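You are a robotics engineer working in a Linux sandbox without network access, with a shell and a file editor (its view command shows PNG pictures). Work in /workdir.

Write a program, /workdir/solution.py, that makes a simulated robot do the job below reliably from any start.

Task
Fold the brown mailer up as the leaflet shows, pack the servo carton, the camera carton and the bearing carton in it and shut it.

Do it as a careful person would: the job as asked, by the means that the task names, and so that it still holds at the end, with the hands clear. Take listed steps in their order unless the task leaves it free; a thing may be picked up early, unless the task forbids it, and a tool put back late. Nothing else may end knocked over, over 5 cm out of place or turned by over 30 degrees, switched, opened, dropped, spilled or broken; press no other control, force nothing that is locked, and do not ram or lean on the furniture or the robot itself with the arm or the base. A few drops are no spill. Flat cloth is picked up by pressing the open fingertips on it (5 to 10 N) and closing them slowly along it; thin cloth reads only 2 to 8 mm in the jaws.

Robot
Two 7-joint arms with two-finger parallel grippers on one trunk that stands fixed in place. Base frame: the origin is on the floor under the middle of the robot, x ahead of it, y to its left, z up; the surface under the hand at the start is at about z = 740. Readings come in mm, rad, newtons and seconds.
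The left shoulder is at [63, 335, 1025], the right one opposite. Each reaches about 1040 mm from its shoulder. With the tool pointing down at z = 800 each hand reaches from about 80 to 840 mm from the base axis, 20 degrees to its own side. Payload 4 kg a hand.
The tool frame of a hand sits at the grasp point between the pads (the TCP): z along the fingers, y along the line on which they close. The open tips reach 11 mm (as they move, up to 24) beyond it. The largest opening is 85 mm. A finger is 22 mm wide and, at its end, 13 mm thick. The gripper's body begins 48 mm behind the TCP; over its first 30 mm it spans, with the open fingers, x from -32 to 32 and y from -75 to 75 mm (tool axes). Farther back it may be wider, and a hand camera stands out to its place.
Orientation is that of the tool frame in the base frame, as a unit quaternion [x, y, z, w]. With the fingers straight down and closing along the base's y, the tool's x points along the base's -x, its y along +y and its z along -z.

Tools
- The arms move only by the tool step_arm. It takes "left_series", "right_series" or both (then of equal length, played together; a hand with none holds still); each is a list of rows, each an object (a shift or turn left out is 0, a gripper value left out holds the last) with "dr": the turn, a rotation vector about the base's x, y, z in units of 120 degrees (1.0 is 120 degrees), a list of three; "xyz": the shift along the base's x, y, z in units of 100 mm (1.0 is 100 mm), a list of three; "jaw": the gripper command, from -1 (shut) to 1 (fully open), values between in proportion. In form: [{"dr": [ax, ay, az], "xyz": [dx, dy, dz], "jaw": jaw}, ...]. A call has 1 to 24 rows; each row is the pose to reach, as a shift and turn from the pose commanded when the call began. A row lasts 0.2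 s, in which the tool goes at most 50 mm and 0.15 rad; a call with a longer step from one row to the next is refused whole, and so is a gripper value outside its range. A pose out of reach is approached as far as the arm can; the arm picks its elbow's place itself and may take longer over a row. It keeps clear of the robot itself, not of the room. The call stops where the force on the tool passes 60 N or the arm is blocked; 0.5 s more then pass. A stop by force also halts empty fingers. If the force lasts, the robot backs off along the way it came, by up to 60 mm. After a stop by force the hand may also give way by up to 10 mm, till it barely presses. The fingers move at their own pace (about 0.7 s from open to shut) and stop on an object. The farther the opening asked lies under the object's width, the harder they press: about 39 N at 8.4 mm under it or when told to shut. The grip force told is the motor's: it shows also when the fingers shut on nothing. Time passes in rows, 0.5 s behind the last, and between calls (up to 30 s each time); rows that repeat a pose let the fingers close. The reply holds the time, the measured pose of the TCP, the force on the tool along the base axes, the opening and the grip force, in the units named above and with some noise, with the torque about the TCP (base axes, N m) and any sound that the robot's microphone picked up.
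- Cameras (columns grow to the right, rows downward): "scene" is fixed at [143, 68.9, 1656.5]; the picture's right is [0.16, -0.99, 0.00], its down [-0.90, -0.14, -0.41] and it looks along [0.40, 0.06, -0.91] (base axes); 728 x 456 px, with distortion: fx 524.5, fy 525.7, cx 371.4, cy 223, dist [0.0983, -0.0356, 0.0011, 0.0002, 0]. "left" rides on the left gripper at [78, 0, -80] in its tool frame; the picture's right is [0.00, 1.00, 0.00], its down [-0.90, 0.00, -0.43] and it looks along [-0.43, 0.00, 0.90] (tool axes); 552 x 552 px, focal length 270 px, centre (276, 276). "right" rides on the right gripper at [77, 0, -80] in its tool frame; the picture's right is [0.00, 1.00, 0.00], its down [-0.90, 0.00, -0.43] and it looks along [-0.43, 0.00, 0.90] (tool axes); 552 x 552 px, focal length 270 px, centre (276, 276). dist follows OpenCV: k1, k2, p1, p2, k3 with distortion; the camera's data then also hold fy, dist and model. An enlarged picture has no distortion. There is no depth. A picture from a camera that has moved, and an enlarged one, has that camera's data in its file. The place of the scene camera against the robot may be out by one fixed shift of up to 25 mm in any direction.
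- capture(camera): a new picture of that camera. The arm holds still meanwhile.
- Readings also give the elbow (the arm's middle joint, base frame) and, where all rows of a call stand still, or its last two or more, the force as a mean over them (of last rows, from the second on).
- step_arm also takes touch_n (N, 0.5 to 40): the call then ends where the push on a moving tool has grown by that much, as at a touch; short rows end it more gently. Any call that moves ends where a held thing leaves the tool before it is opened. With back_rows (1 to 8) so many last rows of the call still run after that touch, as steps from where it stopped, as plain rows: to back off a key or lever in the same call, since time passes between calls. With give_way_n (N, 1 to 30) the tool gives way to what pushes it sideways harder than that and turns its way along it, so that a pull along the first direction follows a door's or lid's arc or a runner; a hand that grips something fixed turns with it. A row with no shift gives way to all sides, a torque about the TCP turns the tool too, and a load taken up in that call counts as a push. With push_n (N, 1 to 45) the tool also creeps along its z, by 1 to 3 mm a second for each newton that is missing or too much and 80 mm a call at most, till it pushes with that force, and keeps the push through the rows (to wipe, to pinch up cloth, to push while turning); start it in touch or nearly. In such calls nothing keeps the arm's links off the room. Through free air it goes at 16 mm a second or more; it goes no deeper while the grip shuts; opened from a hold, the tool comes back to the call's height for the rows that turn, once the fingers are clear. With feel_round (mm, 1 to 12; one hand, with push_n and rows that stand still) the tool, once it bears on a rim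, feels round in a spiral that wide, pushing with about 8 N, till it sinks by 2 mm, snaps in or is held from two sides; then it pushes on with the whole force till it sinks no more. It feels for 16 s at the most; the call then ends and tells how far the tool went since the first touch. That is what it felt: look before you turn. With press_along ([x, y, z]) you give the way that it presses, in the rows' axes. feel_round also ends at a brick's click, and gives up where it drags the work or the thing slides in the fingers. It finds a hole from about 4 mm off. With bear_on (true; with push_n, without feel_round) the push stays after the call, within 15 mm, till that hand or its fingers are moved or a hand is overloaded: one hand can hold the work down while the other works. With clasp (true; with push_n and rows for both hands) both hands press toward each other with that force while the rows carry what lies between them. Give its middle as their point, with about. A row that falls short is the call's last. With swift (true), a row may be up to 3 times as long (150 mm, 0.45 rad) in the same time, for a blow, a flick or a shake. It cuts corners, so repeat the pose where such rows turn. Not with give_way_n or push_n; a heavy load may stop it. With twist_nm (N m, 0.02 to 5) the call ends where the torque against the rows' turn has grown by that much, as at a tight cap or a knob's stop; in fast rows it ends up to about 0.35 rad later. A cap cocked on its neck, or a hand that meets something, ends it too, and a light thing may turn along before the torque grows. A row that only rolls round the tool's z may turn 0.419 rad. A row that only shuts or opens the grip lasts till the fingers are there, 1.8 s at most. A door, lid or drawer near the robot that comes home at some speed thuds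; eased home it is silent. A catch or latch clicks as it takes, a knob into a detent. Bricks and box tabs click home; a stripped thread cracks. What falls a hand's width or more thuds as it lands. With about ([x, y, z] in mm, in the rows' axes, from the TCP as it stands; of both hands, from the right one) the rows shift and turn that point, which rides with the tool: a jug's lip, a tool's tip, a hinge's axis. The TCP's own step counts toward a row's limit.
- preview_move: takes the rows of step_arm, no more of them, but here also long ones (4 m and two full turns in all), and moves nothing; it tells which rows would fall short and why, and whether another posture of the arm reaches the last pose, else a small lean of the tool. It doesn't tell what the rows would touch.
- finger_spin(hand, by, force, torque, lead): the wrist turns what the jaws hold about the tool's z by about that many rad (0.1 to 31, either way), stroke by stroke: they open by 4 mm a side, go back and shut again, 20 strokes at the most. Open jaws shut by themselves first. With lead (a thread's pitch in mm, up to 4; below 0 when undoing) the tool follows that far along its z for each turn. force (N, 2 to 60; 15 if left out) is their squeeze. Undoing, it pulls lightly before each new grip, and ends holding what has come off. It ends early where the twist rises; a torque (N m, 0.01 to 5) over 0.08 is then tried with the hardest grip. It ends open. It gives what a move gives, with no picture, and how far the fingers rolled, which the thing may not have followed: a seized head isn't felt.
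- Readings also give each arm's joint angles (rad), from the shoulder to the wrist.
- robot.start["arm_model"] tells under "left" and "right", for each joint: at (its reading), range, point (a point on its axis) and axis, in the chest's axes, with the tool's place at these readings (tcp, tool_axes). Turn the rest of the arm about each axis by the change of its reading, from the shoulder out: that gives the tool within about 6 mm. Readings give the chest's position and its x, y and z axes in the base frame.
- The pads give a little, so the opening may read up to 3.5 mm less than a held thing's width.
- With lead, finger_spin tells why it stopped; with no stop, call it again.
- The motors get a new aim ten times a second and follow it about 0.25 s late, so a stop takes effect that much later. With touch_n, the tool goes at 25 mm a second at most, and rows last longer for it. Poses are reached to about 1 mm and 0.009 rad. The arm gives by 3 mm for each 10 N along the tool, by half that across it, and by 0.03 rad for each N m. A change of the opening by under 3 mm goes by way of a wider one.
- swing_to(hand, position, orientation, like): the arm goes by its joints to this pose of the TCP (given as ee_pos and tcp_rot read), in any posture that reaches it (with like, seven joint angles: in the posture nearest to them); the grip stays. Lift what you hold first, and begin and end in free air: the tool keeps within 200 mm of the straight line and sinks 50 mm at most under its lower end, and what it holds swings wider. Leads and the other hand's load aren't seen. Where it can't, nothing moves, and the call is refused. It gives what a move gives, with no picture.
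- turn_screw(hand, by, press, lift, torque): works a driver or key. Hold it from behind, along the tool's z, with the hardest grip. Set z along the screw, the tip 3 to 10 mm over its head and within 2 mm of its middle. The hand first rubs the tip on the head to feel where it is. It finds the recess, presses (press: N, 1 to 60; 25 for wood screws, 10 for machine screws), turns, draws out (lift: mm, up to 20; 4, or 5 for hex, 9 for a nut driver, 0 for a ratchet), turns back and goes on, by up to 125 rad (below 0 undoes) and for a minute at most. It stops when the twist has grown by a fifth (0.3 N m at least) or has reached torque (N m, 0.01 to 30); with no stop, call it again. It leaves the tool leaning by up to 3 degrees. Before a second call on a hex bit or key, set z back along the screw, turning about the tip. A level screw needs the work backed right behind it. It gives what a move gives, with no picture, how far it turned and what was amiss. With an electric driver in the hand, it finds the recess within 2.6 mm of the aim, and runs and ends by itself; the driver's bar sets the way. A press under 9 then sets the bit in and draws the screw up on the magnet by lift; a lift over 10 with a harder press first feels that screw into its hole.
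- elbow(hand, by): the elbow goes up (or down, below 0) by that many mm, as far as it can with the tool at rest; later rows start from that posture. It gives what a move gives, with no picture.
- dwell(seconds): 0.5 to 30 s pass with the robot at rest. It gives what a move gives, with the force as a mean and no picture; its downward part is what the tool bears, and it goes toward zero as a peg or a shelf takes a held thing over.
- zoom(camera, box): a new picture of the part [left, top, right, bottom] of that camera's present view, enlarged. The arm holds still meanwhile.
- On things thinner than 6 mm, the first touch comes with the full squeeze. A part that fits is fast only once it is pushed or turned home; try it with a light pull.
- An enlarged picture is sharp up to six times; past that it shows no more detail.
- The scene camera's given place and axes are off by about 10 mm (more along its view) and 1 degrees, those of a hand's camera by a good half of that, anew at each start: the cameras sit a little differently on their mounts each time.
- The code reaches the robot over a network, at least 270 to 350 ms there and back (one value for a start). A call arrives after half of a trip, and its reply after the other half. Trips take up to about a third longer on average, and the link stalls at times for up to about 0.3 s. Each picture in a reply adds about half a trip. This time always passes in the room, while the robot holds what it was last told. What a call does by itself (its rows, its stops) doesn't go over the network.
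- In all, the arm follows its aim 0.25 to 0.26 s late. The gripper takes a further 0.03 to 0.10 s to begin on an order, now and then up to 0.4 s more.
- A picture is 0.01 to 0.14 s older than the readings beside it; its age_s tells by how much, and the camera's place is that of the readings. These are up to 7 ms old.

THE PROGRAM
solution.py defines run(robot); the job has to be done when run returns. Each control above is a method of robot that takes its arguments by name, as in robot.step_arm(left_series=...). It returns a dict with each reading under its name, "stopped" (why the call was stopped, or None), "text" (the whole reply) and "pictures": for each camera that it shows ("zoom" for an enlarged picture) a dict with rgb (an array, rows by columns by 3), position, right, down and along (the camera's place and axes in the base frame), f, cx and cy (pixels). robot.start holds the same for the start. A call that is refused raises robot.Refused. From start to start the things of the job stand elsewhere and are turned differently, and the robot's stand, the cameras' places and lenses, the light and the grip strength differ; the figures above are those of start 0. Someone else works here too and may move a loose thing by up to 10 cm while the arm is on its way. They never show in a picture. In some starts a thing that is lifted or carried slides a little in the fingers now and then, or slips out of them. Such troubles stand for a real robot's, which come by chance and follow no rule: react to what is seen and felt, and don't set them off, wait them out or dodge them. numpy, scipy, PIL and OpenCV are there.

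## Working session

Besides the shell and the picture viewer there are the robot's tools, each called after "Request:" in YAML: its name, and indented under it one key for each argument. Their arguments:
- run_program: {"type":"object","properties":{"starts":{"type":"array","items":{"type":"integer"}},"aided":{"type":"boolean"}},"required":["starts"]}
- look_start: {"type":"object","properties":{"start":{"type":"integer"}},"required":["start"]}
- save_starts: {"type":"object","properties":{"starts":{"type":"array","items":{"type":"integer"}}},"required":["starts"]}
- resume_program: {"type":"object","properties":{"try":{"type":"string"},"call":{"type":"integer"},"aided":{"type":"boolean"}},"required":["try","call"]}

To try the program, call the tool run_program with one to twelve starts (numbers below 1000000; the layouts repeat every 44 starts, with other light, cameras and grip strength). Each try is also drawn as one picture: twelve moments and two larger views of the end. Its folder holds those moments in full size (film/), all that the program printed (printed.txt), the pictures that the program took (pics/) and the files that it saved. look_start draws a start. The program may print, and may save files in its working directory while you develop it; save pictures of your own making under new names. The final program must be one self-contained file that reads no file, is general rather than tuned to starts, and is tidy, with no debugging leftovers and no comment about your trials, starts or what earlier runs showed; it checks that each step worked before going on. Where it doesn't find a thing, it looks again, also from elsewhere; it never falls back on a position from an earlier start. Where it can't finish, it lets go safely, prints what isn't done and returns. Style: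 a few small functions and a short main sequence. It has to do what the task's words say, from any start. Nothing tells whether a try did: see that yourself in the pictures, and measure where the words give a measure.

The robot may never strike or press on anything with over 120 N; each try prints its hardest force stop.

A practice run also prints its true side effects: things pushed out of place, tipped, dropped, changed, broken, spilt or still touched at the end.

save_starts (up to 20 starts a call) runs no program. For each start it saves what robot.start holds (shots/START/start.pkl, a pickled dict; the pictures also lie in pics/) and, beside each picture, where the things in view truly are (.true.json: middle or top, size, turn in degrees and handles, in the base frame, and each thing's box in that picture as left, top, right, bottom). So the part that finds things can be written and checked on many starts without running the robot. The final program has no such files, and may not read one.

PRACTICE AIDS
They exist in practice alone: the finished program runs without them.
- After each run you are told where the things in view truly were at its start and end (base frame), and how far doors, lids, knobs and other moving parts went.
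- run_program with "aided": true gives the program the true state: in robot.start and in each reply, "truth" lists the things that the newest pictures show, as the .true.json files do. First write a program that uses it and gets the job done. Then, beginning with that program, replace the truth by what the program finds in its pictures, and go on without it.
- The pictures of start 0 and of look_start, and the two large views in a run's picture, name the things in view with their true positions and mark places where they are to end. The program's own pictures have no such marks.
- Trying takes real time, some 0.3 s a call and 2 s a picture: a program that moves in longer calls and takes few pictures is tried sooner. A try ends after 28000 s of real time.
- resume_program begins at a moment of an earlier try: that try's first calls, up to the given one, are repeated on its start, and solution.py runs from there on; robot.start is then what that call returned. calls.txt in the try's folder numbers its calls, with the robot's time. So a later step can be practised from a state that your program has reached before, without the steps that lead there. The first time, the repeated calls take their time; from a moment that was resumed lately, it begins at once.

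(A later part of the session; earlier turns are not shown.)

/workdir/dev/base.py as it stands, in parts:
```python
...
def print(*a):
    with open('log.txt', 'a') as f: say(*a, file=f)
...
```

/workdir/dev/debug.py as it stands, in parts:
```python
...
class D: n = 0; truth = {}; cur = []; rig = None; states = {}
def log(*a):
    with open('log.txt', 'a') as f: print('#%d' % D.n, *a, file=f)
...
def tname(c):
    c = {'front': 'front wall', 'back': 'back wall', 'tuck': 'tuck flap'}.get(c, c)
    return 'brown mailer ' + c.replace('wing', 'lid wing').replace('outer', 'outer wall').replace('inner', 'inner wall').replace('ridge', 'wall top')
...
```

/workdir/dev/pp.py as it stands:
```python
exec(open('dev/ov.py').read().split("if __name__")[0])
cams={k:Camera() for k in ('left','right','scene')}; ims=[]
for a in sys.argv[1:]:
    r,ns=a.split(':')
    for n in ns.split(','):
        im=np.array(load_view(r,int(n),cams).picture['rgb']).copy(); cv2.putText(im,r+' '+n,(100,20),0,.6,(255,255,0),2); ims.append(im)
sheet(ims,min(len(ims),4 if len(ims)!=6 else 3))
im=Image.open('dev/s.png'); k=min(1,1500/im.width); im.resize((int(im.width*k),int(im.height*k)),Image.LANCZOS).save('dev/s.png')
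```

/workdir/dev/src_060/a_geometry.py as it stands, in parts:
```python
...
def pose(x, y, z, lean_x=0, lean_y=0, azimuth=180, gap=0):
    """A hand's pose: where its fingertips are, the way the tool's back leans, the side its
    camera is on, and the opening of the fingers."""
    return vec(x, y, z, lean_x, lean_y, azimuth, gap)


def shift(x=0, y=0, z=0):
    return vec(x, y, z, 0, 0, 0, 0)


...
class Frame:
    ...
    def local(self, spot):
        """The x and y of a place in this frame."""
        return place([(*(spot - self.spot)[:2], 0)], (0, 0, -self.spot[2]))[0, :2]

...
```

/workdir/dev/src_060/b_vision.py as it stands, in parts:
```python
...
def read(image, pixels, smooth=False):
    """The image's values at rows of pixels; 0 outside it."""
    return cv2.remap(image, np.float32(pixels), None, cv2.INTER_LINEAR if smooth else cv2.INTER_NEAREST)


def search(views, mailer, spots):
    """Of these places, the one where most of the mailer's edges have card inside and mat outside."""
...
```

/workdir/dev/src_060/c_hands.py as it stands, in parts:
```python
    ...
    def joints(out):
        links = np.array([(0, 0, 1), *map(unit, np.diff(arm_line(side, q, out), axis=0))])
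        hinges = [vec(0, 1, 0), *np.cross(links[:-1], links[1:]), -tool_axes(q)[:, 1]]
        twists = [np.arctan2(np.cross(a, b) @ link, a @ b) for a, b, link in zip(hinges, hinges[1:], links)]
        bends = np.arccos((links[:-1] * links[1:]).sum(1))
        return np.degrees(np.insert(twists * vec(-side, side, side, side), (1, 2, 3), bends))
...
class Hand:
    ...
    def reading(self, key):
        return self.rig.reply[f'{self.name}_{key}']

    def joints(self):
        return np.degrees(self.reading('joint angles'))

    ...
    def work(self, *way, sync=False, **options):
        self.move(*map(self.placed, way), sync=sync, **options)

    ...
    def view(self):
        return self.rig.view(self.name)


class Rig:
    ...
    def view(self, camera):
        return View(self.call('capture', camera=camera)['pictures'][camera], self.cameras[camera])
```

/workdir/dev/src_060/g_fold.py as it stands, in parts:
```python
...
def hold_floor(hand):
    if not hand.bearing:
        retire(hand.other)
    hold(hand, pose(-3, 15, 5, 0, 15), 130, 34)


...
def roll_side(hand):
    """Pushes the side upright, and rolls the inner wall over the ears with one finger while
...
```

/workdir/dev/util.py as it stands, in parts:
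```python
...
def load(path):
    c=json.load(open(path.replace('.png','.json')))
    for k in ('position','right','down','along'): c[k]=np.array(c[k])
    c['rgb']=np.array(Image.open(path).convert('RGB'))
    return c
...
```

View /workdir/dev/s.png

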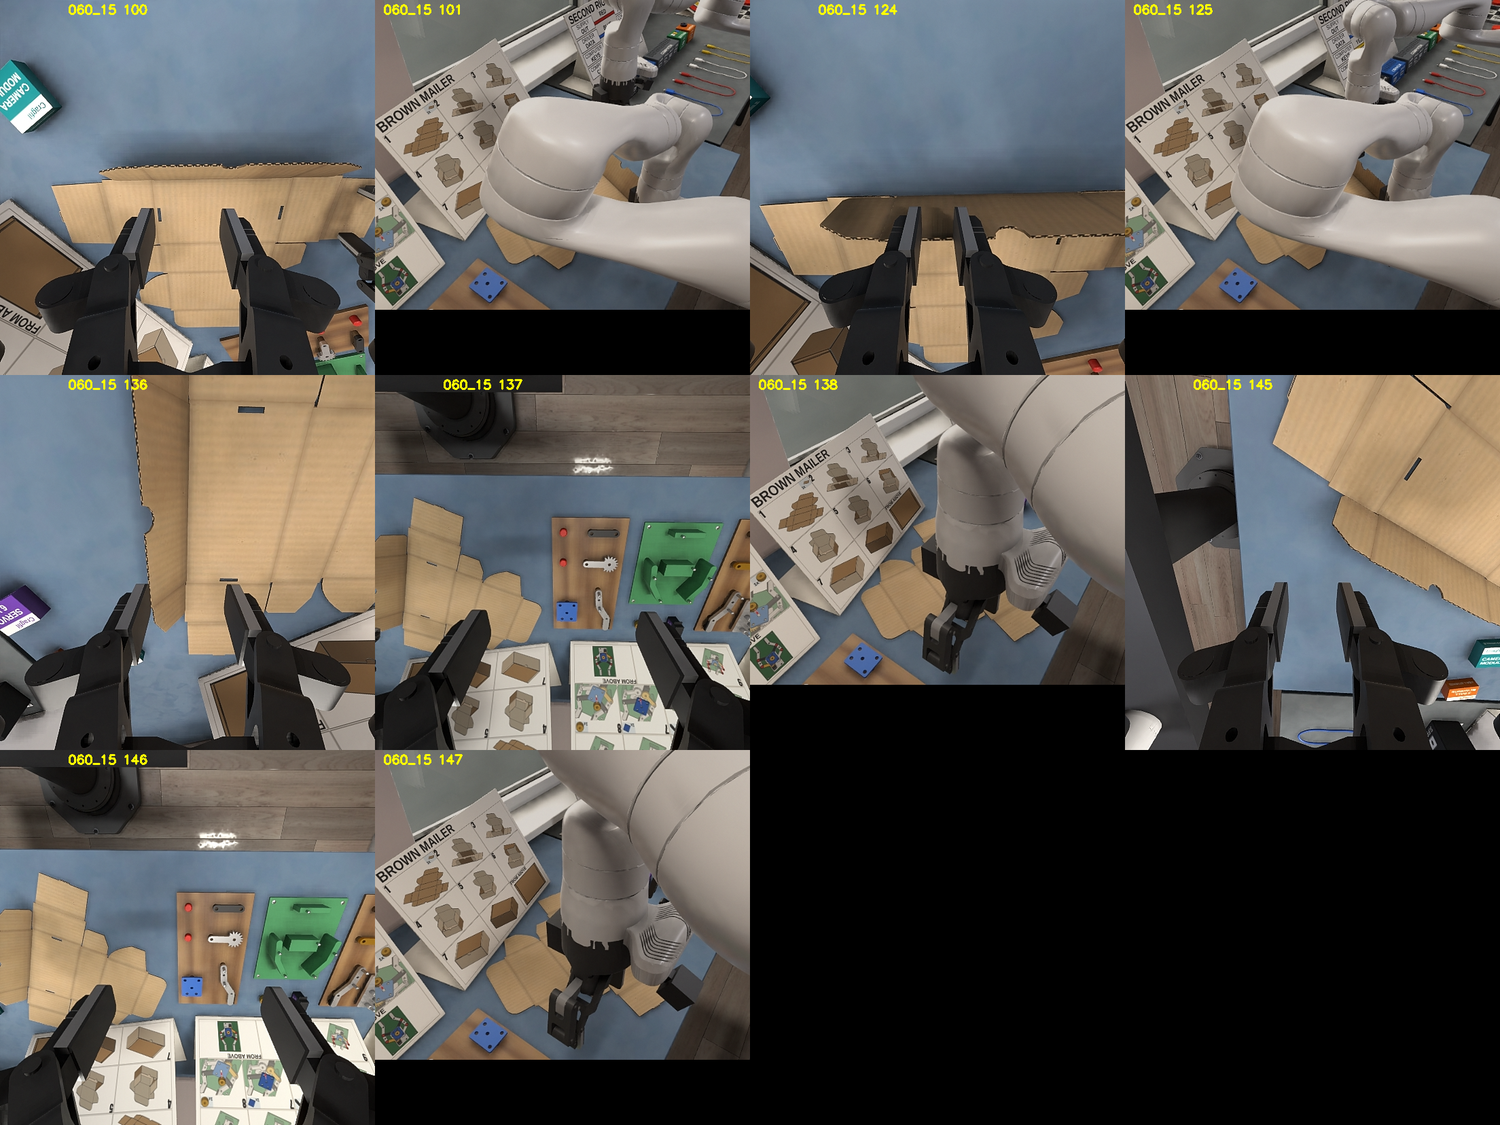

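```bash
cd /workdir; python3 dev/pp.py 060_43:311,312,366,367,370,400,401,449; python3 - <<'E'
import pickle,numpy as np
for run,a,b in (('060_start43',372,396),('060_start42',310,332),('060_start24',328,346)):
  f=open('/workdir/runs/%s/trace.pk'%run,'rb'); print(run)
  while True:
    try: r=pickle.load(f)
    except EOFError: break
    if a<=r[0]<=b: print(r[0], r[3]['left_opening'], r[3]['left_grip_force'], end=' | ')
  print()
E
```

```text
060_start43
372 0.0 15.4 | 373 56.6 1.1 | 374 11.4 7.6 | 375 9.9 5.2 | 376 7.7 17.1 | 377 7.7 16.8 | 378 13.2 2.7 | 379 13.2 2.6 | 380 13.2 2.2 | 381 13.2 2.3 | 382 13.2 3.2 | 383 8.1 11.9 | 384 14.6 0.2 | 385 14.6 0.2 | 386 12.7 0.6 | 387 12.7 1.2 | 388 12.7 1.5 | 389 9.8 19.9 | 390 13.9 0.1 | 391 13.9 0.1 | 392 13.0 1.6 | 393 10.1 19.4 | 394 14.1 0.3 | 395 14.1 0.4 | 396 30.1 0.0 | 
060_start42
310 0.0 18.0 | 311 0.0 18.4 | 312 56.4 0.4 | 313 10.6 8.1 | 314 9.5 4.8 | 315 7.6 22.0 | 316 7.6 21.5 | 317 12.3 3.3 | 318 12.7 2.0 | 319 12.7 0.9 | 320 13.0 2.4 | 321 13.0 1.6 | 322 13.0 2.5 | 323 13.5 3.4 | 324 8.2 12.3 | 325 14.2 0.1 | 326 14.2 0.1 | 327 12.3 0.0 | 328 12.3 0.0 | 329 8.2 21.3 | 330 14.4 0.0 | 331 14.4 0.1 | 332 30.0 0.1 | 
060_start24
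328 0.1 16.1 | 329 0.1 16.1 | 330 55.8 0.5 | 331 11.1 9.3 | 332 9.0 1.9 | 333 9.0 1.7 | 334 8.8 1.4 | 335 7.7 19.4 | 336 7.7 20.0 | 337 12.6 1.3 | 338 12.6 0.6 | 339 12.1 0.5 | 340 12.1 0.4 | 341 12.1 0.0 | 342 12.1 0.0 | 343 7.9 19.6 | 344 14.0 0.0 | 345 14.0 0.1 | 346 30.2 0.1 | 
```

View /workdir/dev/s.png

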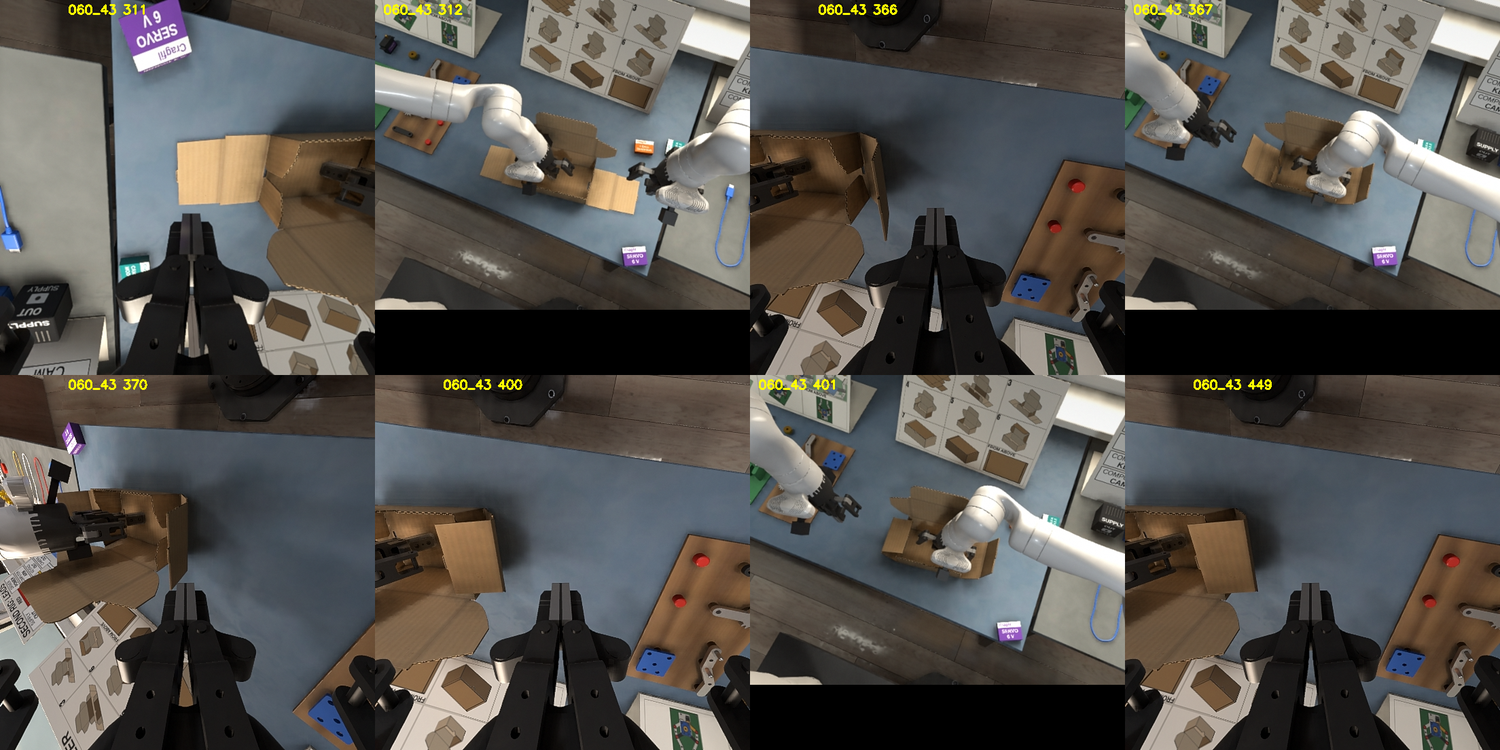

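```bash
cd /workdir; cat > dev/o9.py <<'E'
import pickle,glob,re,sys,numpy as np
for d in sorted(sum([glob.glob('/workdir/runs/%s*'%a) for a in sys.argv[1:]],[])):
    try: L=open(d+'/log.txt').read().split('\n'); f=open(d+'/trace.pk','rb')
    except: continue
    T={}
    while True:
        try: r=pickle.load(f); T[r[0]]=r
        except EOFError: break
    J={int(l.split()[0][1:]):l for l in open(d+'/joints.txt')}
    steps=[(int(l.split()[0][1:]),l) for l in L if ' STEP ' in l or ' END' in l]
    clicks=[int(l.split()[0][1:]) for l in L if 'click' in l]
    for (a,l),(b,_) in zip(steps,steps[1:]):
        if 'lock_side' not in l: continue
        h=l.split()[4]; out=[]
        for n in range(a+3,b):
            if n in T and T[n][1]=='dwell' and T[n][2]['seconds']==1 and n-2 in T and n-3 in T:
                p=J[n-3].split('|')[1 if h=='left' else 2]; z=re.findall(r'-?\d+',p)[2]
                c=[k-n for k in clicks if n-7<k<=n]
                out.append('z%s F%.0f o%.1f/%.0f %s'%(z,T[n-3][3][h+'_wrist_force'][2],T[n-2][3][h+'_opening'],T[n-2][3][h+'_grip_force'],'CLICK%s'%c if c else ''))
        pre=[x for x in L if 'confirm' in x and int(x.split()[0][1:])<=a][-1]; m=re.search(r'Fr (\d+)/\d+ Ba (\d+)',pre)
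        print(d[-11:],h[0],m and m.groups(),' | '.join(out[:4]))
E
python3 dev/o9.py 055 056 057 058 059 060
```

```text
Traceback (most recent call last):
  File "/workdir/dev/o9.py", line 17, in <module>
    p=J[n-3].split('|')[1 if h=='left' else 2]; z=re.findall(r'-?\d+',p)[2]
                                                  ~~~~~~~~~~~~~~~~~~~~~~^^^
IndexError: list index out of range
```

```bash
cd /workdir; sed -i "s/p=J\[n-3\].split('|')\[1 if h=='left' else 2\]/p=J[n-3].split('|')[-2 if h=='left' else -1]/" dev/o9.py; python3 dev/o9.py 055 056 057 058 059 060; ls runs | tail -50 | tr '\n' ' '
```

```text
/057_start0 l ('83', '78') z12 F17 o7.9/22  | z11 F24 o7.8/39 CLICK[0]
/057_start0 r ('83', '83') z12 F19 o8.6/21 CLICK[-1]
057_start29 l ('88', '77') z15 F20 o8.0/31  | z13 F24 o8.4/44 CLICK[0]
057_start29 r ('88', '83') z13 F18 o8.4/37 CLICK[-1]
/058_start0 l ('87', '82') z12 F21 o8.0/29 CLICK[-1]
/058_start0 r ('87', '83') z12 F19 o8.8/28 CLICK[-1]
058_start14 l ('86', '82') z13 F18 o8.0/25 CLICK[0]
058_start14 r ('86', '83') z12 F20 o8.2/17 CLICK[-1]
058_start23 l ('87', '79') z13 F22 o7.8/19  | z12 F26 o8.4/17 CLICK[0]
058_start23 r ('87', '83') z12 F19 o8.4/20 CLICK[-1]
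/058_start4 l ('84', '83') z13 F20 o8.7/20  | z12 F23 o7.7/45 CLICK[-1]
/058_start4 r ('83', '83') z12 F19 o8.2/26 CLICK[-1]
059_start11 l ('86', '82') z14 F17 o8.3/26  | z12 F30 o8.6/30 CLICK[-1]
059_start11 r ('86', '83') z12 F19 o8.1/24 CLICK[-1]
059_start22 l ('87', '76') z14 F21 o8.7/26  | z12 F22 o8.9/30  | z10 F33 o9.1/34 CLICK[-5]
059_start22 r ('87', '84') z14 F21 o8.1/20 CLICK[-1]
059_start29 l ('68', '78') z16 F19 o9.2/34  | z15 F24 o8.3/39  | z14 F33 o8.6/36  | z19 F16 o2.4/38 
059_start35 l ('86', '82') z13 F20 o8.6/24 CLICK[0]
059_start35 r ('86', '83') z12 F18 o8.1/34 CLICK[-1]
059_start39 l ('88', '83') z11 F23 o8.1/25 CLICK[-1]
059_start39 r ('87', '83') z12 F17 o8.0/18 CLICK[-1]
059_start43 l ('89', '77') z14 F20 o8.8/18  | z13 F25 o9.2/19 CLICK[-1]
059_start43 r ('89', '83') z13 F16 o8.4/14 CLICK[-1]
060_start22 l ('87', '79') z13 F19 o8.4/26  | z11 F29 o7.6/35 CLICK[-1]
060_start22 r ('87', '83') z13 F20 o7.7/35 CLICK[-1]
060_start24 l ('86', '82') z11 F20 o7.9/20 CLICK[-1]
060_start24 r ('86', '83') z13 F18 o8.1/18 CLICK[-1]
060_start29 l ('87', '79') z13 F18 o8.2/24  | z12 F22 o7.7/43 CLICK[0]
060_start29 r ('87', '83') z12 F19 o8.0/44 CLICK[-1]
060_start42 l ('89', '83') z13 F18 o8.2/12  | z12 F22 o8.2/21 CLICK[-1]
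060_start42 r ('89', '83') z12 F20 o8.3/14 CLICK[-1]
060_start43 l ('87', '79') z14 F19 o8.1/12  | z12 F29 o9.8/20  | z12 F28 o10.1/19  | z24 F26 o71.9/0 
043_start21 044_start21 045_start21 046_start21 047_start21 048_start21 049_start21 050_start21 051_start0 051_start11 051_start23 051_start37 051_start4 051_start6 052_start23 052_start4 053_start0 053_start21 054_start0 054_start11 054_start23 054_start29 054_start4 054_start43 055_start0 056_start21 057_start0 057_start14 057_start23 057_start29 057_start4 057_start43 058_start0 058_start14 058_start23 058_start29 058_start4 058_start43 059_start11 059_start22 059_start29 059_start35 059_start39 059_start43 060_start15 060_start22 060_start24 060_start29 060_start42 060_start43 
```

```bash
cd /workdir; cat > dev/x_lock.py <<'E'

def peek(hand, tag):
    hand.view(); hand.rig.view('scene'); hand.other.view()
    n = hand.name
    v = [D.truth.get(tname(c)) for c in (n+' outer', n+' ridge', n+' inner', 'front', 'back', n+' front ear', n+' back ear')]
    log('PEEK', tag, ' '.join('%s %.1f%s' % (k, t['now'], '' if D.n - t['n'] < 3 else '?') for k, t in zip('O R I Fr Ba FE BE'.split(), v) if t), local(hand), 'o%.1f/%.0f' % (hand.reading('opening'), hand.reading('grip_force')))

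def lock_side(hand):
    def astride(x, z, lean, gap):
        return pose(x, 88.2 - gap / 2, z, lean, gap=gap)
    rig, clicks = hand.rig, hand.rig.clicks
    hold_floor(hand.other)
    roll_side(hand)
    peek(hand, 'rolled')
    hand.work(astride(-8, 28, 0, 16), astride(33, 32, -37, 16), astride(33, 22, -37, 12), rest=2)
    peek(hand, 'leaned')
    z = 14
    for force in (16, 22, 28):
        hand.work(astride(33, z, -37, 12), mm=2, rest=2)
        peek(hand, 'z%d' % z)
        while hand.force()[2] < force and z > -2:
            z -= 3
            hand.work(astride(33, z, -37, 12), mm=2, rest=2)
            peek(hand, 'z%d' % z)
        hand.work(astride(33, z, -37, 0) + shift(y=-3.7), rest=3)
        peek(hand, 'squeezed')
        hand.work(astride(33, z, -37, 14), rest=3)
        peek(hand, 'opened')
        if rig.clicks > clicks:
            break
E
dev/mk 14:15 from=060_start43 fail=0 extra=dev/x_lock.py
```

```text
resume 060_start43 call 367
1564 lines 18:32
```

Request:
resume_program:
  try: "060_start43"
  call: 367
  aided: true

```text
start 43: the program ran to its end; ended at 752 s after 6 calls; force stops 1, the hardest at 60 N; side effects: spares mailer is still touched; picture: runs/061_start43/film.png
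truly, at the start (base frame, mm): brown mailer middle [438.0, 196.0, 741.0], turned -77.0 degrees; servo carton middle [563.0, -21.0, 750.0], turned -115.0 degrees; brown mailer inside top [442.0, 197.0, 742.0], turned -77.0 degrees; camera carton middle [697.0, 122.0, 748.0], turned -16.0 degrees; bearing carton middle [671.0, 11.0, 748.0], turned -73.0 degrees; brown mailer left back ear middle [492.0, 318.0, 741.0], turned to 0.0 degrees (shut 90.0, open 0.0); brown mailer left inner wall middle [396.0, 374.0, 741.0], turned to -0.0 degrees (shut 90.0, open 0.0); brown mailer left wall top middle [404.0, 342.0, 741.0], turned to -0.0 degrees (shut 90.0, open 0.0); brown mailer left lid wing middle [573.0, 330.0, 741.0], turned to 0.0 degrees (shut 90.0, open 0.0); brown mailer right inner wall middle [481.0, 18.0, 741.0], turned to -0.0 degrees (shut 90.0, open 0.0); brown mailer left outer wall middle [411.0, 310.0, 741.0], turned to -0.0 degrees (shut 90.0, open 0.0); brown mailer right wall top middle [473.0, 49.0, 741.0], turned to -0.0 degrees (shut 90.0, open 0.0); blue plug middle [628.0, -235.0, 745.0], turned -90.0 degrees; blue lead middle [521.0, -265.0, 742.0]; pin cap middle [510.0, 568.0, 752.0], turned 90.0 degrees; pin cap middle [445.0, 568.0, 752.0], turned 90.0 degrees
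truly, at the end (base frame, mm): brown mailer middle [463.0, 203.0, 741.0], turned -79.0 degrees; servo carton middle [374.0, -56.0, 750.0], turned -63.0 degrees; brown mailer inside top [467.0, 204.0, 742.0], turned -79.0 degrees; camera carton middle [692.0, -70.0, 748.0], turned 7.0 degrees; bearing carton middle [662.0, 10.0, 748.0], turned -75.0 degrees; brown mailer back wall middle [543.0, 219.0, 741.0], turned to 0.0 degrees (shut 90.0, open 0.0); brown mailer right outer wall middle [485.0, 87.0, 741.0], turned to 0.1 degrees (shut 90.0, open 0.0); brown mailer right back ear middle [562.0, 114.0, 741.0], turned to 0.5 degrees (shut 90.0, open 0.0); brown mailer front wall middle [383.0, 187.0, 741.0], turned to 0.5 degrees (shut 90.0, open 0.0); brown mailer right wall top middle [492.0, 55.0, 741.0], turned to -0.6 degrees (shut 90.0, open 0.0); brown mailer right front ear middle [405.0, 83.0, 742.0], turned to 0.5 degrees (shut 90.0, open 0.0); brown mailer lid middle [621.0, 234.0, 741.0], turned to -0.0 degrees (shut 90.0, open 0.0); brown mailer left back ear middle [521.0, 323.0, 742.0], turned to 0.7 degrees (shut 90.0, open 0.0); brown mailer right inner wall middle [498.0, 25.0, 750.0], turned to 17.3 degrees (shut 90.0, open 0.0); brown mailer left outer wall middle [440.0, 318.0, 741.0], turned to 0.0 degrees (shut 90.0, open 0.0); brown mailer right lid wing middle [641.0, 136.0, 741.0], turned to 0.0 degrees (shut 90.0, open 0.0)
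truly, parts that move: brown mailer left back ear turns from 90 (shut) to 0 (open) degrees: 0 at the start, 0 to 1 on the way, 0.7 at the end; brown mailer left inner wall turns from 90 (shut) to 0 (open) degrees: -0 at the start, -0 to 0.1 on the way, 0 at the end; brown mailer left wall top turns from 90 (shut) to 0 (open) degrees: -0 at the start, -0.1 to -0 on the way, -0.1 at the end; brown mailer left lid wing turns from 90 (shut) to 0 (open) degrees: 0 at the start, 0 to 0 on the way, 0 at the end; brown mailer right inner wall turns from 90 (shut) to 0 (open) degrees: -0 at the start, -0.1 to 43.6 on the way, 17.3 at the end; brown mailer left outer wall turns from 90 (shut) to 0 (open) degrees: -0 at the start, -0 to 0.5 on the way, 0 at the end; brown mailer right wall top turns from 90 (shut) to 0 (open) degrees: -0 at the start, -0.7 to 10.3 on the way, -0.6 at the end; brown mailer right outer wall turns from 90 (shut) to 0 (open) degrees: -0 at the start, -0.1 to 0.6 on the way, 0.1 at the end
lock_side: the mailer is not seen
debug stop
```

```bash
cd /workdir; W=120 dev/lg 059 'STOP|STEP 14|FAILED'
```

```text
== 059_start11
#284 STEP 14 lock_side left t=653 17:50:34
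#508 FAILED the tuck crease stands at 20 degrees [-15  96  59] F[-2  0 19] [ 58 -17 251] F[0 0 0] [ -44.   51.  -67.  12
== 059_start22
#305 STEP 14 lock_side left t=657 17:50:13
#560 FAILED the lid crease stands at 23 degrees [-13  93  60] F[ 0  2 20] [  98 -150  140] F[1 0 0] [ -45.   55.  -72.  
#606 FAILED the lid crease stands at 17 degrees [-14  92  60] F[-1  1 20] [  98 -149  140] F[ 0 -1  1] [ -45.   55.  -72
#653 FAILED the lid crease stands at 17 degrees [-15  92  60] F[-1  1 19] [  99 -150  140] F[0 0 0] [ -44.   55.  -71.  
#700 FAILED the lid crease stands at 18 degrees [-14  92  60] F[-2  2 21] [  98 -150  140] F[0 0 0] [ -45.   56.  -72.  
== 059_start29
#306 STEP 14 lock_side left t=707 17:51:03
#343 FAILED the mailer is not seen [-20 220 140] F[0 0 0] [ -3 -15   1] F[ 1 -1 24] [-65.  58. -96. 117.  54.  72. 118.]
#377 STOP stopped in row 3 (left hand): the force on the tool passed its limit at 60 N (the readings are from  [29 76 39
#377 FAILED the left hand was stopped in row 3 (left hand): the force on the tool passed its limit at 60 N (the readings
#433 FAILED the left outer crease stands at 12 degrees [-21 220 140] F[ 0  0 -2] [ -4 -14   1] F[-1 -1 23] [-65.  58. -9
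#485 FAILED the left outer crease stands at 12 degrees [-22 220 140] F[ 0 -1  0] [ -2 -14   1] F[-2 -2 24] [-65.  58. -9
== 059_start35
#299 STEP 14 lock_side left t=634 17:49:59
#428 FAILED the mailer has been moved [-21 181 138] F[-1  1  0] [ 59 -61 248] F[0 0 0] [-58.  57. -96. 118.  54.  70. 11
#543 FAILED the tuck crease stands at 21 degrees [-17  94  61] F[-2  1 20] [ 57 -17 250] F[0 1 1] [ -32.   44.  -57.  12
== 059_start39
#285 STEP 14 lock_side left t=645 17:50:11
== 059_start43
#168 STOP stopped in row 2 (right hand): the force on the tool passed its limit at 60 N (the readings are from [272  10 
#196 FAILED the back crease stands at -0 degrees [ -7  14 247] F[0 0 0] [   1 -190    5] F[-2 -3 24] [-32.  38. -87.  99
#330 STOP stopped in row 4 (left hand): the force on the tool passed its limit at 60 N (the readings are from  [-2 16  4
#369 STEP 14 lock_side left t=784 17:51:56
#609 FAILED the mailer has been moved [-72 278 280] F[0 0 0] [  4 -29 105] F[2 0 6] [ -80.   45. -104.  102.   43.   92.
#622 FAILED the mailer has been moved [-90 242 280] F[0 1 1] [-77 -72 100] F[0 0 2] [ -80.   45. -105.  102.   43.   92.
#634 FAILED the mailer has been moved [-108  212  280] F[0 0 0] [-75 -66 102] F[0 0 1] [ -80.   45. -105.  102.   43.   
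#646 FAILED the mailer has been moved [-133  179  280] F[0 1 0] [-76 -71 101] F[-1  1  1] [ -80.   45. -105.  102.   43.
18:42
```

```bash
cd /workdir; dev/mk 14:15 from=059_start22 fail=0 extra=dev/x_lock.py
```

```text
resume 059_start22 call 305
1564 lines 18:43
```

Request:
resume_program:
  try: "059_start22"
  call: 305
  aided: true

```text
start 22: the program ran to its end; ended at 721 s after 48 calls; force stops 1, the hardest at 60 N; side effects: spares mailer is still touched; spares mailer left roll is still touched; picture: runs/062_start22/film.png
truly, at the start (base frame, mm): brown mailer middle [537.0, 191.0, 741.0], turned -138.0 degrees; servo carton middle [454.0, -123.0, 750.0], turned 54.0 degrees; brown mailer inside top [539.0, 188.0, 742.0], turned -138.0 degrees; camera carton middle [741.0, -168.0, 748.0], turned 144.0 degrees; bearing carton middle [658.0, -143.0, 748.0], turned 157.0 degrees; brown mailer front wall middle [483.0, 252.0, 741.0], turned to 0.0 degrees (shut 90.0, open 0.0); brown mailer left front ear middle [563.0, 321.0, 741.0], turned to -0.0 degrees (shut 90.0, open 0.0); brown mailer right front ear middle [404.0, 180.0, 741.0], turned to -0.0 degrees (shut 90.0, open 0.0); pin cap middle [510.0, 418.0, 752.0], turned 90.0 degrees; pin cap middle [445.0, 418.0, 752.0], turned 90.0 degrees; brown mailer left outer wall middle [625.0, 269.0, 741.0], turned to -0.0 degrees (shut 90.0, open 0.0); brown mailer right outer wall middle [449.0, 113.0, 741.0], turned to -0.0 degrees (shut 90.0, open 0.0); brown mailer back wall middle [591.0, 130.0, 741.0], turned to -0.0 degrees (shut 90.0, open 0.0); brown mailer left wall top middle [649.0, 291.0, 741.0], turned to -0.0 degrees (shut 90.0, open 0.0); brown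 mailer right wall top middle [424.0, 91.0, 741.0], turned to -0.0 degrees (shut 90.0, open 0.0); brown mailer left back ear middle [669.0, 202.0, 741.0], turned to 0.0 degrees (shut 90.0, open 0.0)
truly, at the end (base frame, mm): brown mailer middle [470.0, 142.0, 741.0], turned -80.0 degrees; servo carton middle [468.0, -160.0, 750.0], turned 98.0 degrees; brown mailer inside top [474.0, 143.0, 742.0], turned -80.0 degrees; camera carton middle [729.0, -207.0, 748.0], turned 176.0 degrees; bearing carton middle [658.0, -143.0, 748.0], turned 157.0 degrees; brown mailer left inner wall middle [456.0, 222.0, 772.0], turned to 92.5 degrees (shut 90.0, open 0.0); brown mailer left outer wall middle [455.0, 228.0, 772.0], turned to 90.6 degrees (shut 90.0, open 0.0); brown mailer left wall top middle [455.0, 225.0, 802.0], turned to 86.8 degrees (shut 90.0, open 0.0); brown mailer left front ear middle [426.0, 219.0, 771.0], turned to 91.3 degrees (shut 90.0, open 0.0); brown mailer front wall middle [419.0, 133.0, 771.0], turned to 87.7 degrees (shut 90.0, open 0.0); brown mailer right front ear middle [456.0, 55.0, 771.0], turned to 90.6 degrees (shut 90.0, open 0.0); brown mailer left back ear middle [530.0, 262.0, 742.0], turned to 0.7 degrees (shut 90.0, open 0.0); brown mailer back wall middle [551.0, 157.0, 741.0], turned to 0.0 degrees (shut 90.0, open 0.0); brown mailer right outer wall middle [490.0, 34.0, 761.0], turned to 41.0 degrees (shut 90.0, open 0.0); brown mailer right wall top middle [495.0, 10.0, 783.0], turned to 1.1 degrees (shut 90.0, open 0.0); brown mailer right back ear middle [568.0, 52.0, 742.0], turned to 1.3 degrees (shut 90.0, open 0.0)
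truly, parts that move: brown mailer front wall turns from 90 (shut) to 0 (open) degrees: 0 at the start, 0 to 147 on the way, 87.7 at the end; brown mailer left front ear turns from 90 (shut) to 0 (open) degrees: -0 at the start, -19.9 to 150.6 on the way, 91.3 at the end; brown mailer right front ear turns from 90 (shut) to 0 (open) degrees: -0 at the start, -19.9 to 153.4 on the way, 90.6 at the end; brown mailer left outer wall turns from 90 (shut) to 0 (open) degrees: -0 at the start, -0 to 90.6 on the way, 90.6 at the end; brown mailer right outer wall turns from 90 (shut) to 0 (open) degrees: -0 at the start, -0 to 88.7 on the way, 41 at the end; brown mailer back wall turns from 90 (shut) to 0 (open) degrees: -0 at the start, -0 to 0.6 on the way, 0 at the end; brown mailer left wall top turns from 90 (shut) to 0 (open) degrees: -0 at the start, -3.1 to 86.8 on the way, 86.8 at the end; brown mailer right wall top turns from 90 (shut) to 0 (open) degrees: -0 at the start, -3 to 12.1 on the way, 1.1 at the end
The mailer is folded, packed and shut.
```

```bash
cd /workdir; W=200 dev/lg 062
```

```text
== 062_start22
#305 STEP 14 lock_side left t=653 18:51:09
#309   fit 1 m 0.90 d 1.3 [469.  140.5  12.9] err [ 2.  -3.5  0.9] 
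#321 PEEK rolled O 90.4 R 56.9 I 122.6 Fr 88.1 Ba 0.0 FE 90.0 BE 0.8 [-7 90 29] F[-2  9  4] o7.6/10
#322 held-stop
#327 PEEK leaned O 90.5 R 48.1 I 126.0 Fr 87.8 Ba 0.0 FE 90.0? BE 0.8 [33 85 25] F[-1  3  3] o11.7/1
#328 held-stop
#333 PEEK z14 O 90.4 R 48.7 I 125.2 Fr 87.8 Ba 0.0 FE 90.0? BE 0.7 [34 85 16] F[0 3 3] o12.7/3
#337 PEEK z11 O 90.4 R 61.1 I 113.7 Fr 87.8 Ba 0.0 FE 91.6 BE 0.7 [34 85 14] F[0 4 5] o12.7/4
#341 PEEK z8 O 90.5 R 61.2 I 113.7 Fr 87.8 Ba 0.0 FE 91.6 BE 0.7 [34 85 14] F[-2  4 12] o12.7/3
#345 PEEK z5 O 90.5 R 65.9 I 109.0 Fr 87.8 Ba 0.0 FE 92.0 BE 0.7 [34 85 13] F[-2  5 16] o12.7/4
#349 PEEK squeezed O 90.3 R 66.3 I 113.8 Fr 87.7 Ba 0.0 FE 89.8? BE 0.7 [33 87 12] F[-2  6 14] o8.7/29
#350 HEARD heard: click
#353 PEEK opened O 90.6 R 86.8 I 92.5 Fr 87.7 Ba 0.0 FE 91.3 BE 0.7 [34 85 11] F[-5  8 12] o14.3/0
#353 END t=719 18:52:27
18:52
```

```bash
cd /workdir; dev/J 060_start22 120 163 | cut -c1-100; W=200 dev/lg 060_start22 '^#1[2-9][0-9]'; dev/J 060_start43 103 118 | cut -c1-100;  dev/J 060_start43 166 178 | cut -c1-100
```

```text
#121 | [-28 333 280] F[0 0 0] | [5 -12 10] F[0 0 0] 
#122 | [-28 333 280] F[0 1 0] | [5 -11 2] F[0 1 0] 
#123 | [-28 333 280] F[0 0 0] | [6 -10 1] F[-4 -4 20] 
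#124 | [285 10 89] F[0 1 0] | [6 -10 1] F[-4 -5 23] 
#126 | [284 10 6] F[-1 0 0] | [5 -9 1] F[-4 -5 24] 
#127 | [284 10 0] F[0 0 0] | [5 -9 1] F[-4 -5 24] 
#128 | [284 10 -1] F[0 0 1] | [5 -9 1] F[-4 -5 24] 
#129 | [284 10 -1] F[-1 1 4] | [5 -9 1] F[-4 -5 23] 
#130 | [276 10 -1] F[8 0 2] | [5 -9 1] F[-4 -4 24] 
#131 | [274 13 -2] F[0 0 0] | [6 -9 3] F[0 -1 1] 
#132 | [274 13 -1] F[0 0 0] | [6 -7 1] F[-2 -3 19] 
#133 | [271 12 -1] F[6 2 3] | [6 -7 1] F[-3 -4 24] 
#134 | [269 13 -1] F[14 2 1] | [5 -6 1] F[-4 -4 24] 
#135 | [242 9 41] F[1 0 0] | [5 -6 1] F[-5 -2 23] 
#136 | [291 10 27] F[0 0 0] | [5 -6 1] F[-4 -2 23] 
#139 | [301 5 27] F[0 0 0] | [17 -9 26] F[0 0 0] 
#140 | [301 5 27] F[0 0 0] | [16 -9 89] F[0 0 0] 
#141 | [301 5 27] F[1 0 0] | [0 -191 91] F[1 1 0] 
#143 | [302 4 27] F[-1 0 0] | [0 -188 14] F[-1 0 0] 
#144 | [302 4 27] F[0 0 -1] | [1 -190 7] F[0 1 3] 
#145 | [302 4 27] F[0 0 0] | [1 -188 5] F[-2 -3 21] 
#146 | [300 4 101] F[0 -1 -1] | [1 -188 5] F[-1 -1 24] 
#147 | [239 16 103] F[0 0 1] | [1 -188 5] F[-2 -1 23] 
#148 | swing | [238 15 102] F[0 0 0] | [1 -188 5] F[-2 -1 24] 
#150 | [239 16 11] F[1 0 1] | [1 -186 5] F[-2 -1 23] 
#151 | [217 18 34] F[8 3 3] | [0 -186 5] F[-2 -1 23] 
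#152 | [223 22 48] F[12 9 21] | [0 -186 5] F[-3 -2 24] 
#153 | [97 15 181] F[-1 0 0] | [1 -186 5] F[-3 0 24] 
#154 | [97 15 181] F[0 0 0] | [1 -186 5] F[-3 -1 24] 
#155 | [-98 14 108] F[1 0 0] | [1 -186 5] F[-3 -1 24] 
#156 | dwell | [-97 14 108] F[0 0 0] | [1 -186 5] F[-2 -1 24] 
#157 | [50 15 188] F[-1 -1 1] | [1 -186 5] F[-3 -2 23] 
#158 | [63 16 187] F[0 0 0] | [1 -186 5] F[-3 -1 24] 
#159 | [63 15 245] F[-1 0 0] | [1 -186 5] F[-2 -1 24] 
#160 | [-10 14 245] F[-1 0 0] | [1 -186 5] F[-2 -1 24] 
== 060_start22
#120   fit 1 m 1.07 d 0.2 [426.5 141.1   5.2] err [0.5 0.1 0.2] 
#125   fit 1 m 1.17 d 0.4 [427.4 140.7   5.1] err [ 1.4 -0.3  0.1] 
#131 STOP stopped in row 3 (right hand): the force on the tool passed its limit at 60 N (the readings are from [274  13  -2] F[0 0 0] [ 6 -9  3] F[ 0 -1  1]
#138   fit 1 m 1.33 d 0.5 [418.  141.8   5.7] err [ 2.  -0.2 -0.3] 
#138   fit 1 m 1.33 d 0.5 [418.  141.8   5.7] err [ 2.  -0.2 -0.3] 
#138  confirm tuck 20 | Fr 86/85 Tu 19/20 LFE -1/-8 RFE -1/-8
#139 held-stop
#142   fit 1 m 0.85 d 0.4 [417.  142.8   5.7] err [ 1.   0.8 -0.3] 
#149   fit 1 m 0.98 d 0.2 [417.3 141.4   5.8] err [ 1.3 -0.6 -0.2] 
#153 held-stop
#162   fit 1 m 0.35 d 0.5 [412.6 141.2   6.8] err [ 1.6  0.2 -0.2] 
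#163   fit 3 m 0.56 d 0.2 [413.1 141.2   6.7] err [ 2.1  0.2 -0.3] 
#163   fit 1 m 0.80 d 0.2 [412.4 140.8   6.9] err [ 1.4 -0.2 -0.1] 
#163  confirm back 10 | Fr 86/86 Ba 10/10 LFE -1/-8
#163 FAILED the back crease stands at 10 degrees [ -5  15 245] F[-1  0  0] [   2 -186    5] F[-2 -1 24] [-23.  44. -92.  98.  44.  86.  11.] [-21.  80. -80. 111.  80.  52.   9.]
#168 held-stop
#174   fit 1 m 0.84 d 0.6 [409.8 138.9   7.6] err [-2.2 -1.1  0.6] 
#181   fit 1 m 0.90 d 0.3 [412.  140.1   6.8] err [ 1.   0.1 -0.2] 
#192   fit 1 m 0.86 d 0.3 [413.5 141.4   6.6] err [ 1.5  0.4 -0.4] 
#192   fit 1 m 0.86 d 0.3 [413.5 141.4   6.6] err [ 1.5  0.4 -0.4] 
#192  confirm back 80 | Fr 86/87 Ba 79/80 Li 14/13 Tu -6/-5
#195 held-stop
#197 STEP 6 move_on t=466 18:17:38
18:53
#104 | [-130 30 4] F[0 0 1] | [32 -17 0] F[-4 -4 24] 
#105 | [-130 30 -1] F[0 0 0] | [32 -17 0] F[-3 -5 24] 
#106 | [-131 30 -2] F[0 0 0] | [32 -17 0] F[-4 -5 24] 
#107 | [-131 30 -3] F[0 0 0] | [32 -17 0] F[-3 -5 24] 
#108 | [-122 32 -4] F[-8 0 2] | [34 -17 0] F[-1 -4 23] 
#109 | [-119 32 -4] F[-11 0 1] | [37 -17 -1] F[2 -2 22] 
#110 | [-117 32 -4] F[0 0 1] | [39 -16 2] F[1 0 5] 
#111 | [-117 33 -4] F[0 0 0] | [39 -15 -2] F[-3 -3 18] 
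#112 | [-111 31 -5] F[-4 0 1] | [41 -15 -2] F[-2 -4 22] 
#113 | [-108 31 -5] F[-10 -1 2] | [43 -15 -3] F[1 -2 22] 
#114 | [-108 31 -5] F[-11 -1 2] | [43 -15 -3] F[2 -2 23] 
#115 | [-108 31 -5] F[-11 0 3] | [43 -15 -3] F[2 -2 23] 
#116 | [-83 31 44] F[-2 -1 -1] | [44 -15 -3] F[1 -2 23] 
#117 | [-137 29 30] F[-1 0 0] | [44 -15 -3] F[3 -3 23] 
#166 | [282 7 91] F[0 0 0] | [5 -9 0] F[-4 -6 24] 
#168 | [286 11 5] F[0 0 -1] | [4 -8 0] F[-4 -5 24] 
#169 | [284 12 -1] F[1 1 3] | [4 -8 0] F[-4 -5 24] 
#170 | [275 12 -1] F[7 0 3] | [4 -8 0] F[-4 -5 24] 
#171 | [273 15 0] F[14 4 3] | [4 -8 -1] F[-5 -5 23] 
#172 | [273 15 0] F[15 4 3] | [4 -8 -1] F[-5 -6 23] 
#173 | [272 16 0] F[0 -1 1] | [4 -7 2] F[0 0 4] 
#174 | [272 16 0] F[0 0 0] | [5 -6 -2] F[-3 -3 20] 
#175 | [243 9 42] F[0 0 0] | [5 -6 -2] F[-2 -3 22] 
#176 | [290 10 27] F[1 1 0] | [5 -6 -2] F[-3 -3 22] 
```

```bash
cd /workdir; for r in 058 059 060; do W=200 dev/lg $r 'confirm (tuck|front|left inner|right inner|back) |STOP|FAILED|STEP 11' | awk '/^==/{printf "\n%s: ",$2} /STOP/{printf "STOP "} /FAILED/{printf "FAIL "} /confirm/{ if ($3=="left"||$3=="right") printf "%s%s ",substr($3,1,1),$5; else printf "%s%s ",$3,$4}'; done
```

```text
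058_start0: front25 front115 STOP tuck13 FAIL tuck28 back81 back83 r26 l27 tuck56 FAIL FAIL 
058_start4: front23 front86 tuck32 back82 back83 r22 l28 tuck55 FAIL FAIL FAIL FAIL 
058_start14: front24 front86 tuck30 back78 back83 r23 l27 tuck54 FAIL FAIL FAIL FAIL 
058_start23: front26 front88 tuck31 back78 back80 r22 l26 tuck20 FAIL tuck29 FAIL FAIL FAIL 
058_start29: front28 front92 tuck28 back118 FAIL FAIL FAIL FAIL 
058_start43: front0 FAIL front0 FAIL front0 FAIL front0 FAIL 
059_start11: front24 front84 tuck30 back82 back83 r23 l28 tuck20 FAIL tuck34 
059_start22: front26 front88 tuck26 back77 back77 r27 l26 tuck55 FAIL FAIL FAIL FAIL 
059_start29: front28 front92 tuck21 back78 back79 r23 l27 FAIL STOP FAIL FAIL FAIL 
059_start35: front26 front88 tuck30 back83 back84 r27 l27 FAIL tuck21 FAIL tuck34 
059_start39: front28 front88 tuck31 back83 back84 r22 l26 tuck56 
059_start43: front28 front89 STOP tuck19 back-0 FAIL back79 back79 r22 STOP l25 tuck53 FAIL FAIL FAIL FAIL 
060_start15: front26 front56 FAIL front86 FAIL FAIL FAIL FAIL 
060_start22: front26 front88 STOP tuck20 back10 FAIL back80 back79 r21 l28 tuck57 
060_start24: FAIL front28 front82 tuck32 back82 back83 r21 STOP l29 tuck55 
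060_start29: front26 front90 tuck27 back80 back80 r21 l27 FAIL FAIL FAIL FAIL 
060_start42: front27 front98 tuck30 back83 back83 r25 l24 tuck57 
060_start43: STOP front24 front86 STOP tuck13 FAIL tuck31 back80 back80 r30 l23 FAIL FAIL FAIL FAIL 
```

```bash
cd /workdir; dev/J 060_start29 385 410 j | cut -c60-200; sed -n 395,410p runs/060_start29/calls.txt; ls runs/060_start29/film
```

```text
41 | [-14 35 239] F[0 0 -2] [35 51 -61 57 56 87 109] e266
 119] e241 | [-15 35 240] F[-1 -1 0] [32 58 -77 57 70 95 105] e231
241 | [-17 34 100] F[0 0 1] [29 67 -73 72 76 81 94] e172
241 | [22 37 31] F[0 1 0] [30 73 -69 67 80 77 97] e124
241 | [23 -12 8] F[1 0 0] [23 74 -70 76 83 73 95] e125
41 | [-13 1 101] F[0 0 0] [24 65 -74 77 77 80 93] e180
241 | [-16 1 249] F[-1 0 1] [27 55 -80 63 69 94 104] e244
41 | [60 -22 250] F[1 1 0] [10 67 -93 54 59 85 124] e167
241 | [-22 -250 240] F[1 0 -1] [-10 57 -91 79 58 97 120] e230
1 119] e241 | [-22 -250 241] F[1 0 0] [-10 53 -84 79 52 93 -155] e255
241 | [178 -370 91] F[-1 0 -2] [-16 72 -74 59 61 73 -157] e133
241 | [175 -364 35] F[0 1 1] [-17 77 -72 62 64 68 -157] e99
41 | [174 -367 30] F[-1 0 0] [-17 76 -72 63 64 68 -158] e105
241 | [177 -366 5] F[1 0 1] [-17 78 -72 63 66 67 -158] e93
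41 | [174 -366 5] F[0 0 0] [-18 78 -72 63 65 67 -158] e93
41 | [172 -364 45] F[-1 0 -1] [-18 75 -74 63 64 70 -158] e116
41 | [172 -364 44] F[0 0 0] [-18 75 -74 63 64 70 -158] e116
e249 | [172 -364 44] F[0 0 -1] [-18 75 -74 63 64 70 -158] e116
271 | [172 -364 44] F[0 0 0] [-18 75 -74 63 64 70 -158] e116
e261 | [172 -364 44] F[1 1 -1] [-18 75 -74 63 64 70 -158] e116
264 | [172 -366 101] F[0 0 0] [-17 71 -76 60 61 75 -157] e144
395 883.2 s step_arm
396 898.0 s swing_to
397 900.5 s step_arm
398 900.8 s capture
399 902.5 s step_arm
400 902.9 s capture
401 904.4 s step_arm
402 906.6 s step_arm
403 908.3 s step_arm
404 909.5 s step_arm
405 912.0 s step_arm
406 913.4 s step_arm
407 914.8 s step_arm
408 916.5 s step_arm
409 917.9 s step_arm
410 919.2 s step_arm
00_0s.png
01_49s.png
02_94s.png
03_167s.png
04_257s.png
05_369s.png
06_483s.png
07_602s.png
08_724s.png
09_868s.png
10_1018s.png
11_1155s.png
```

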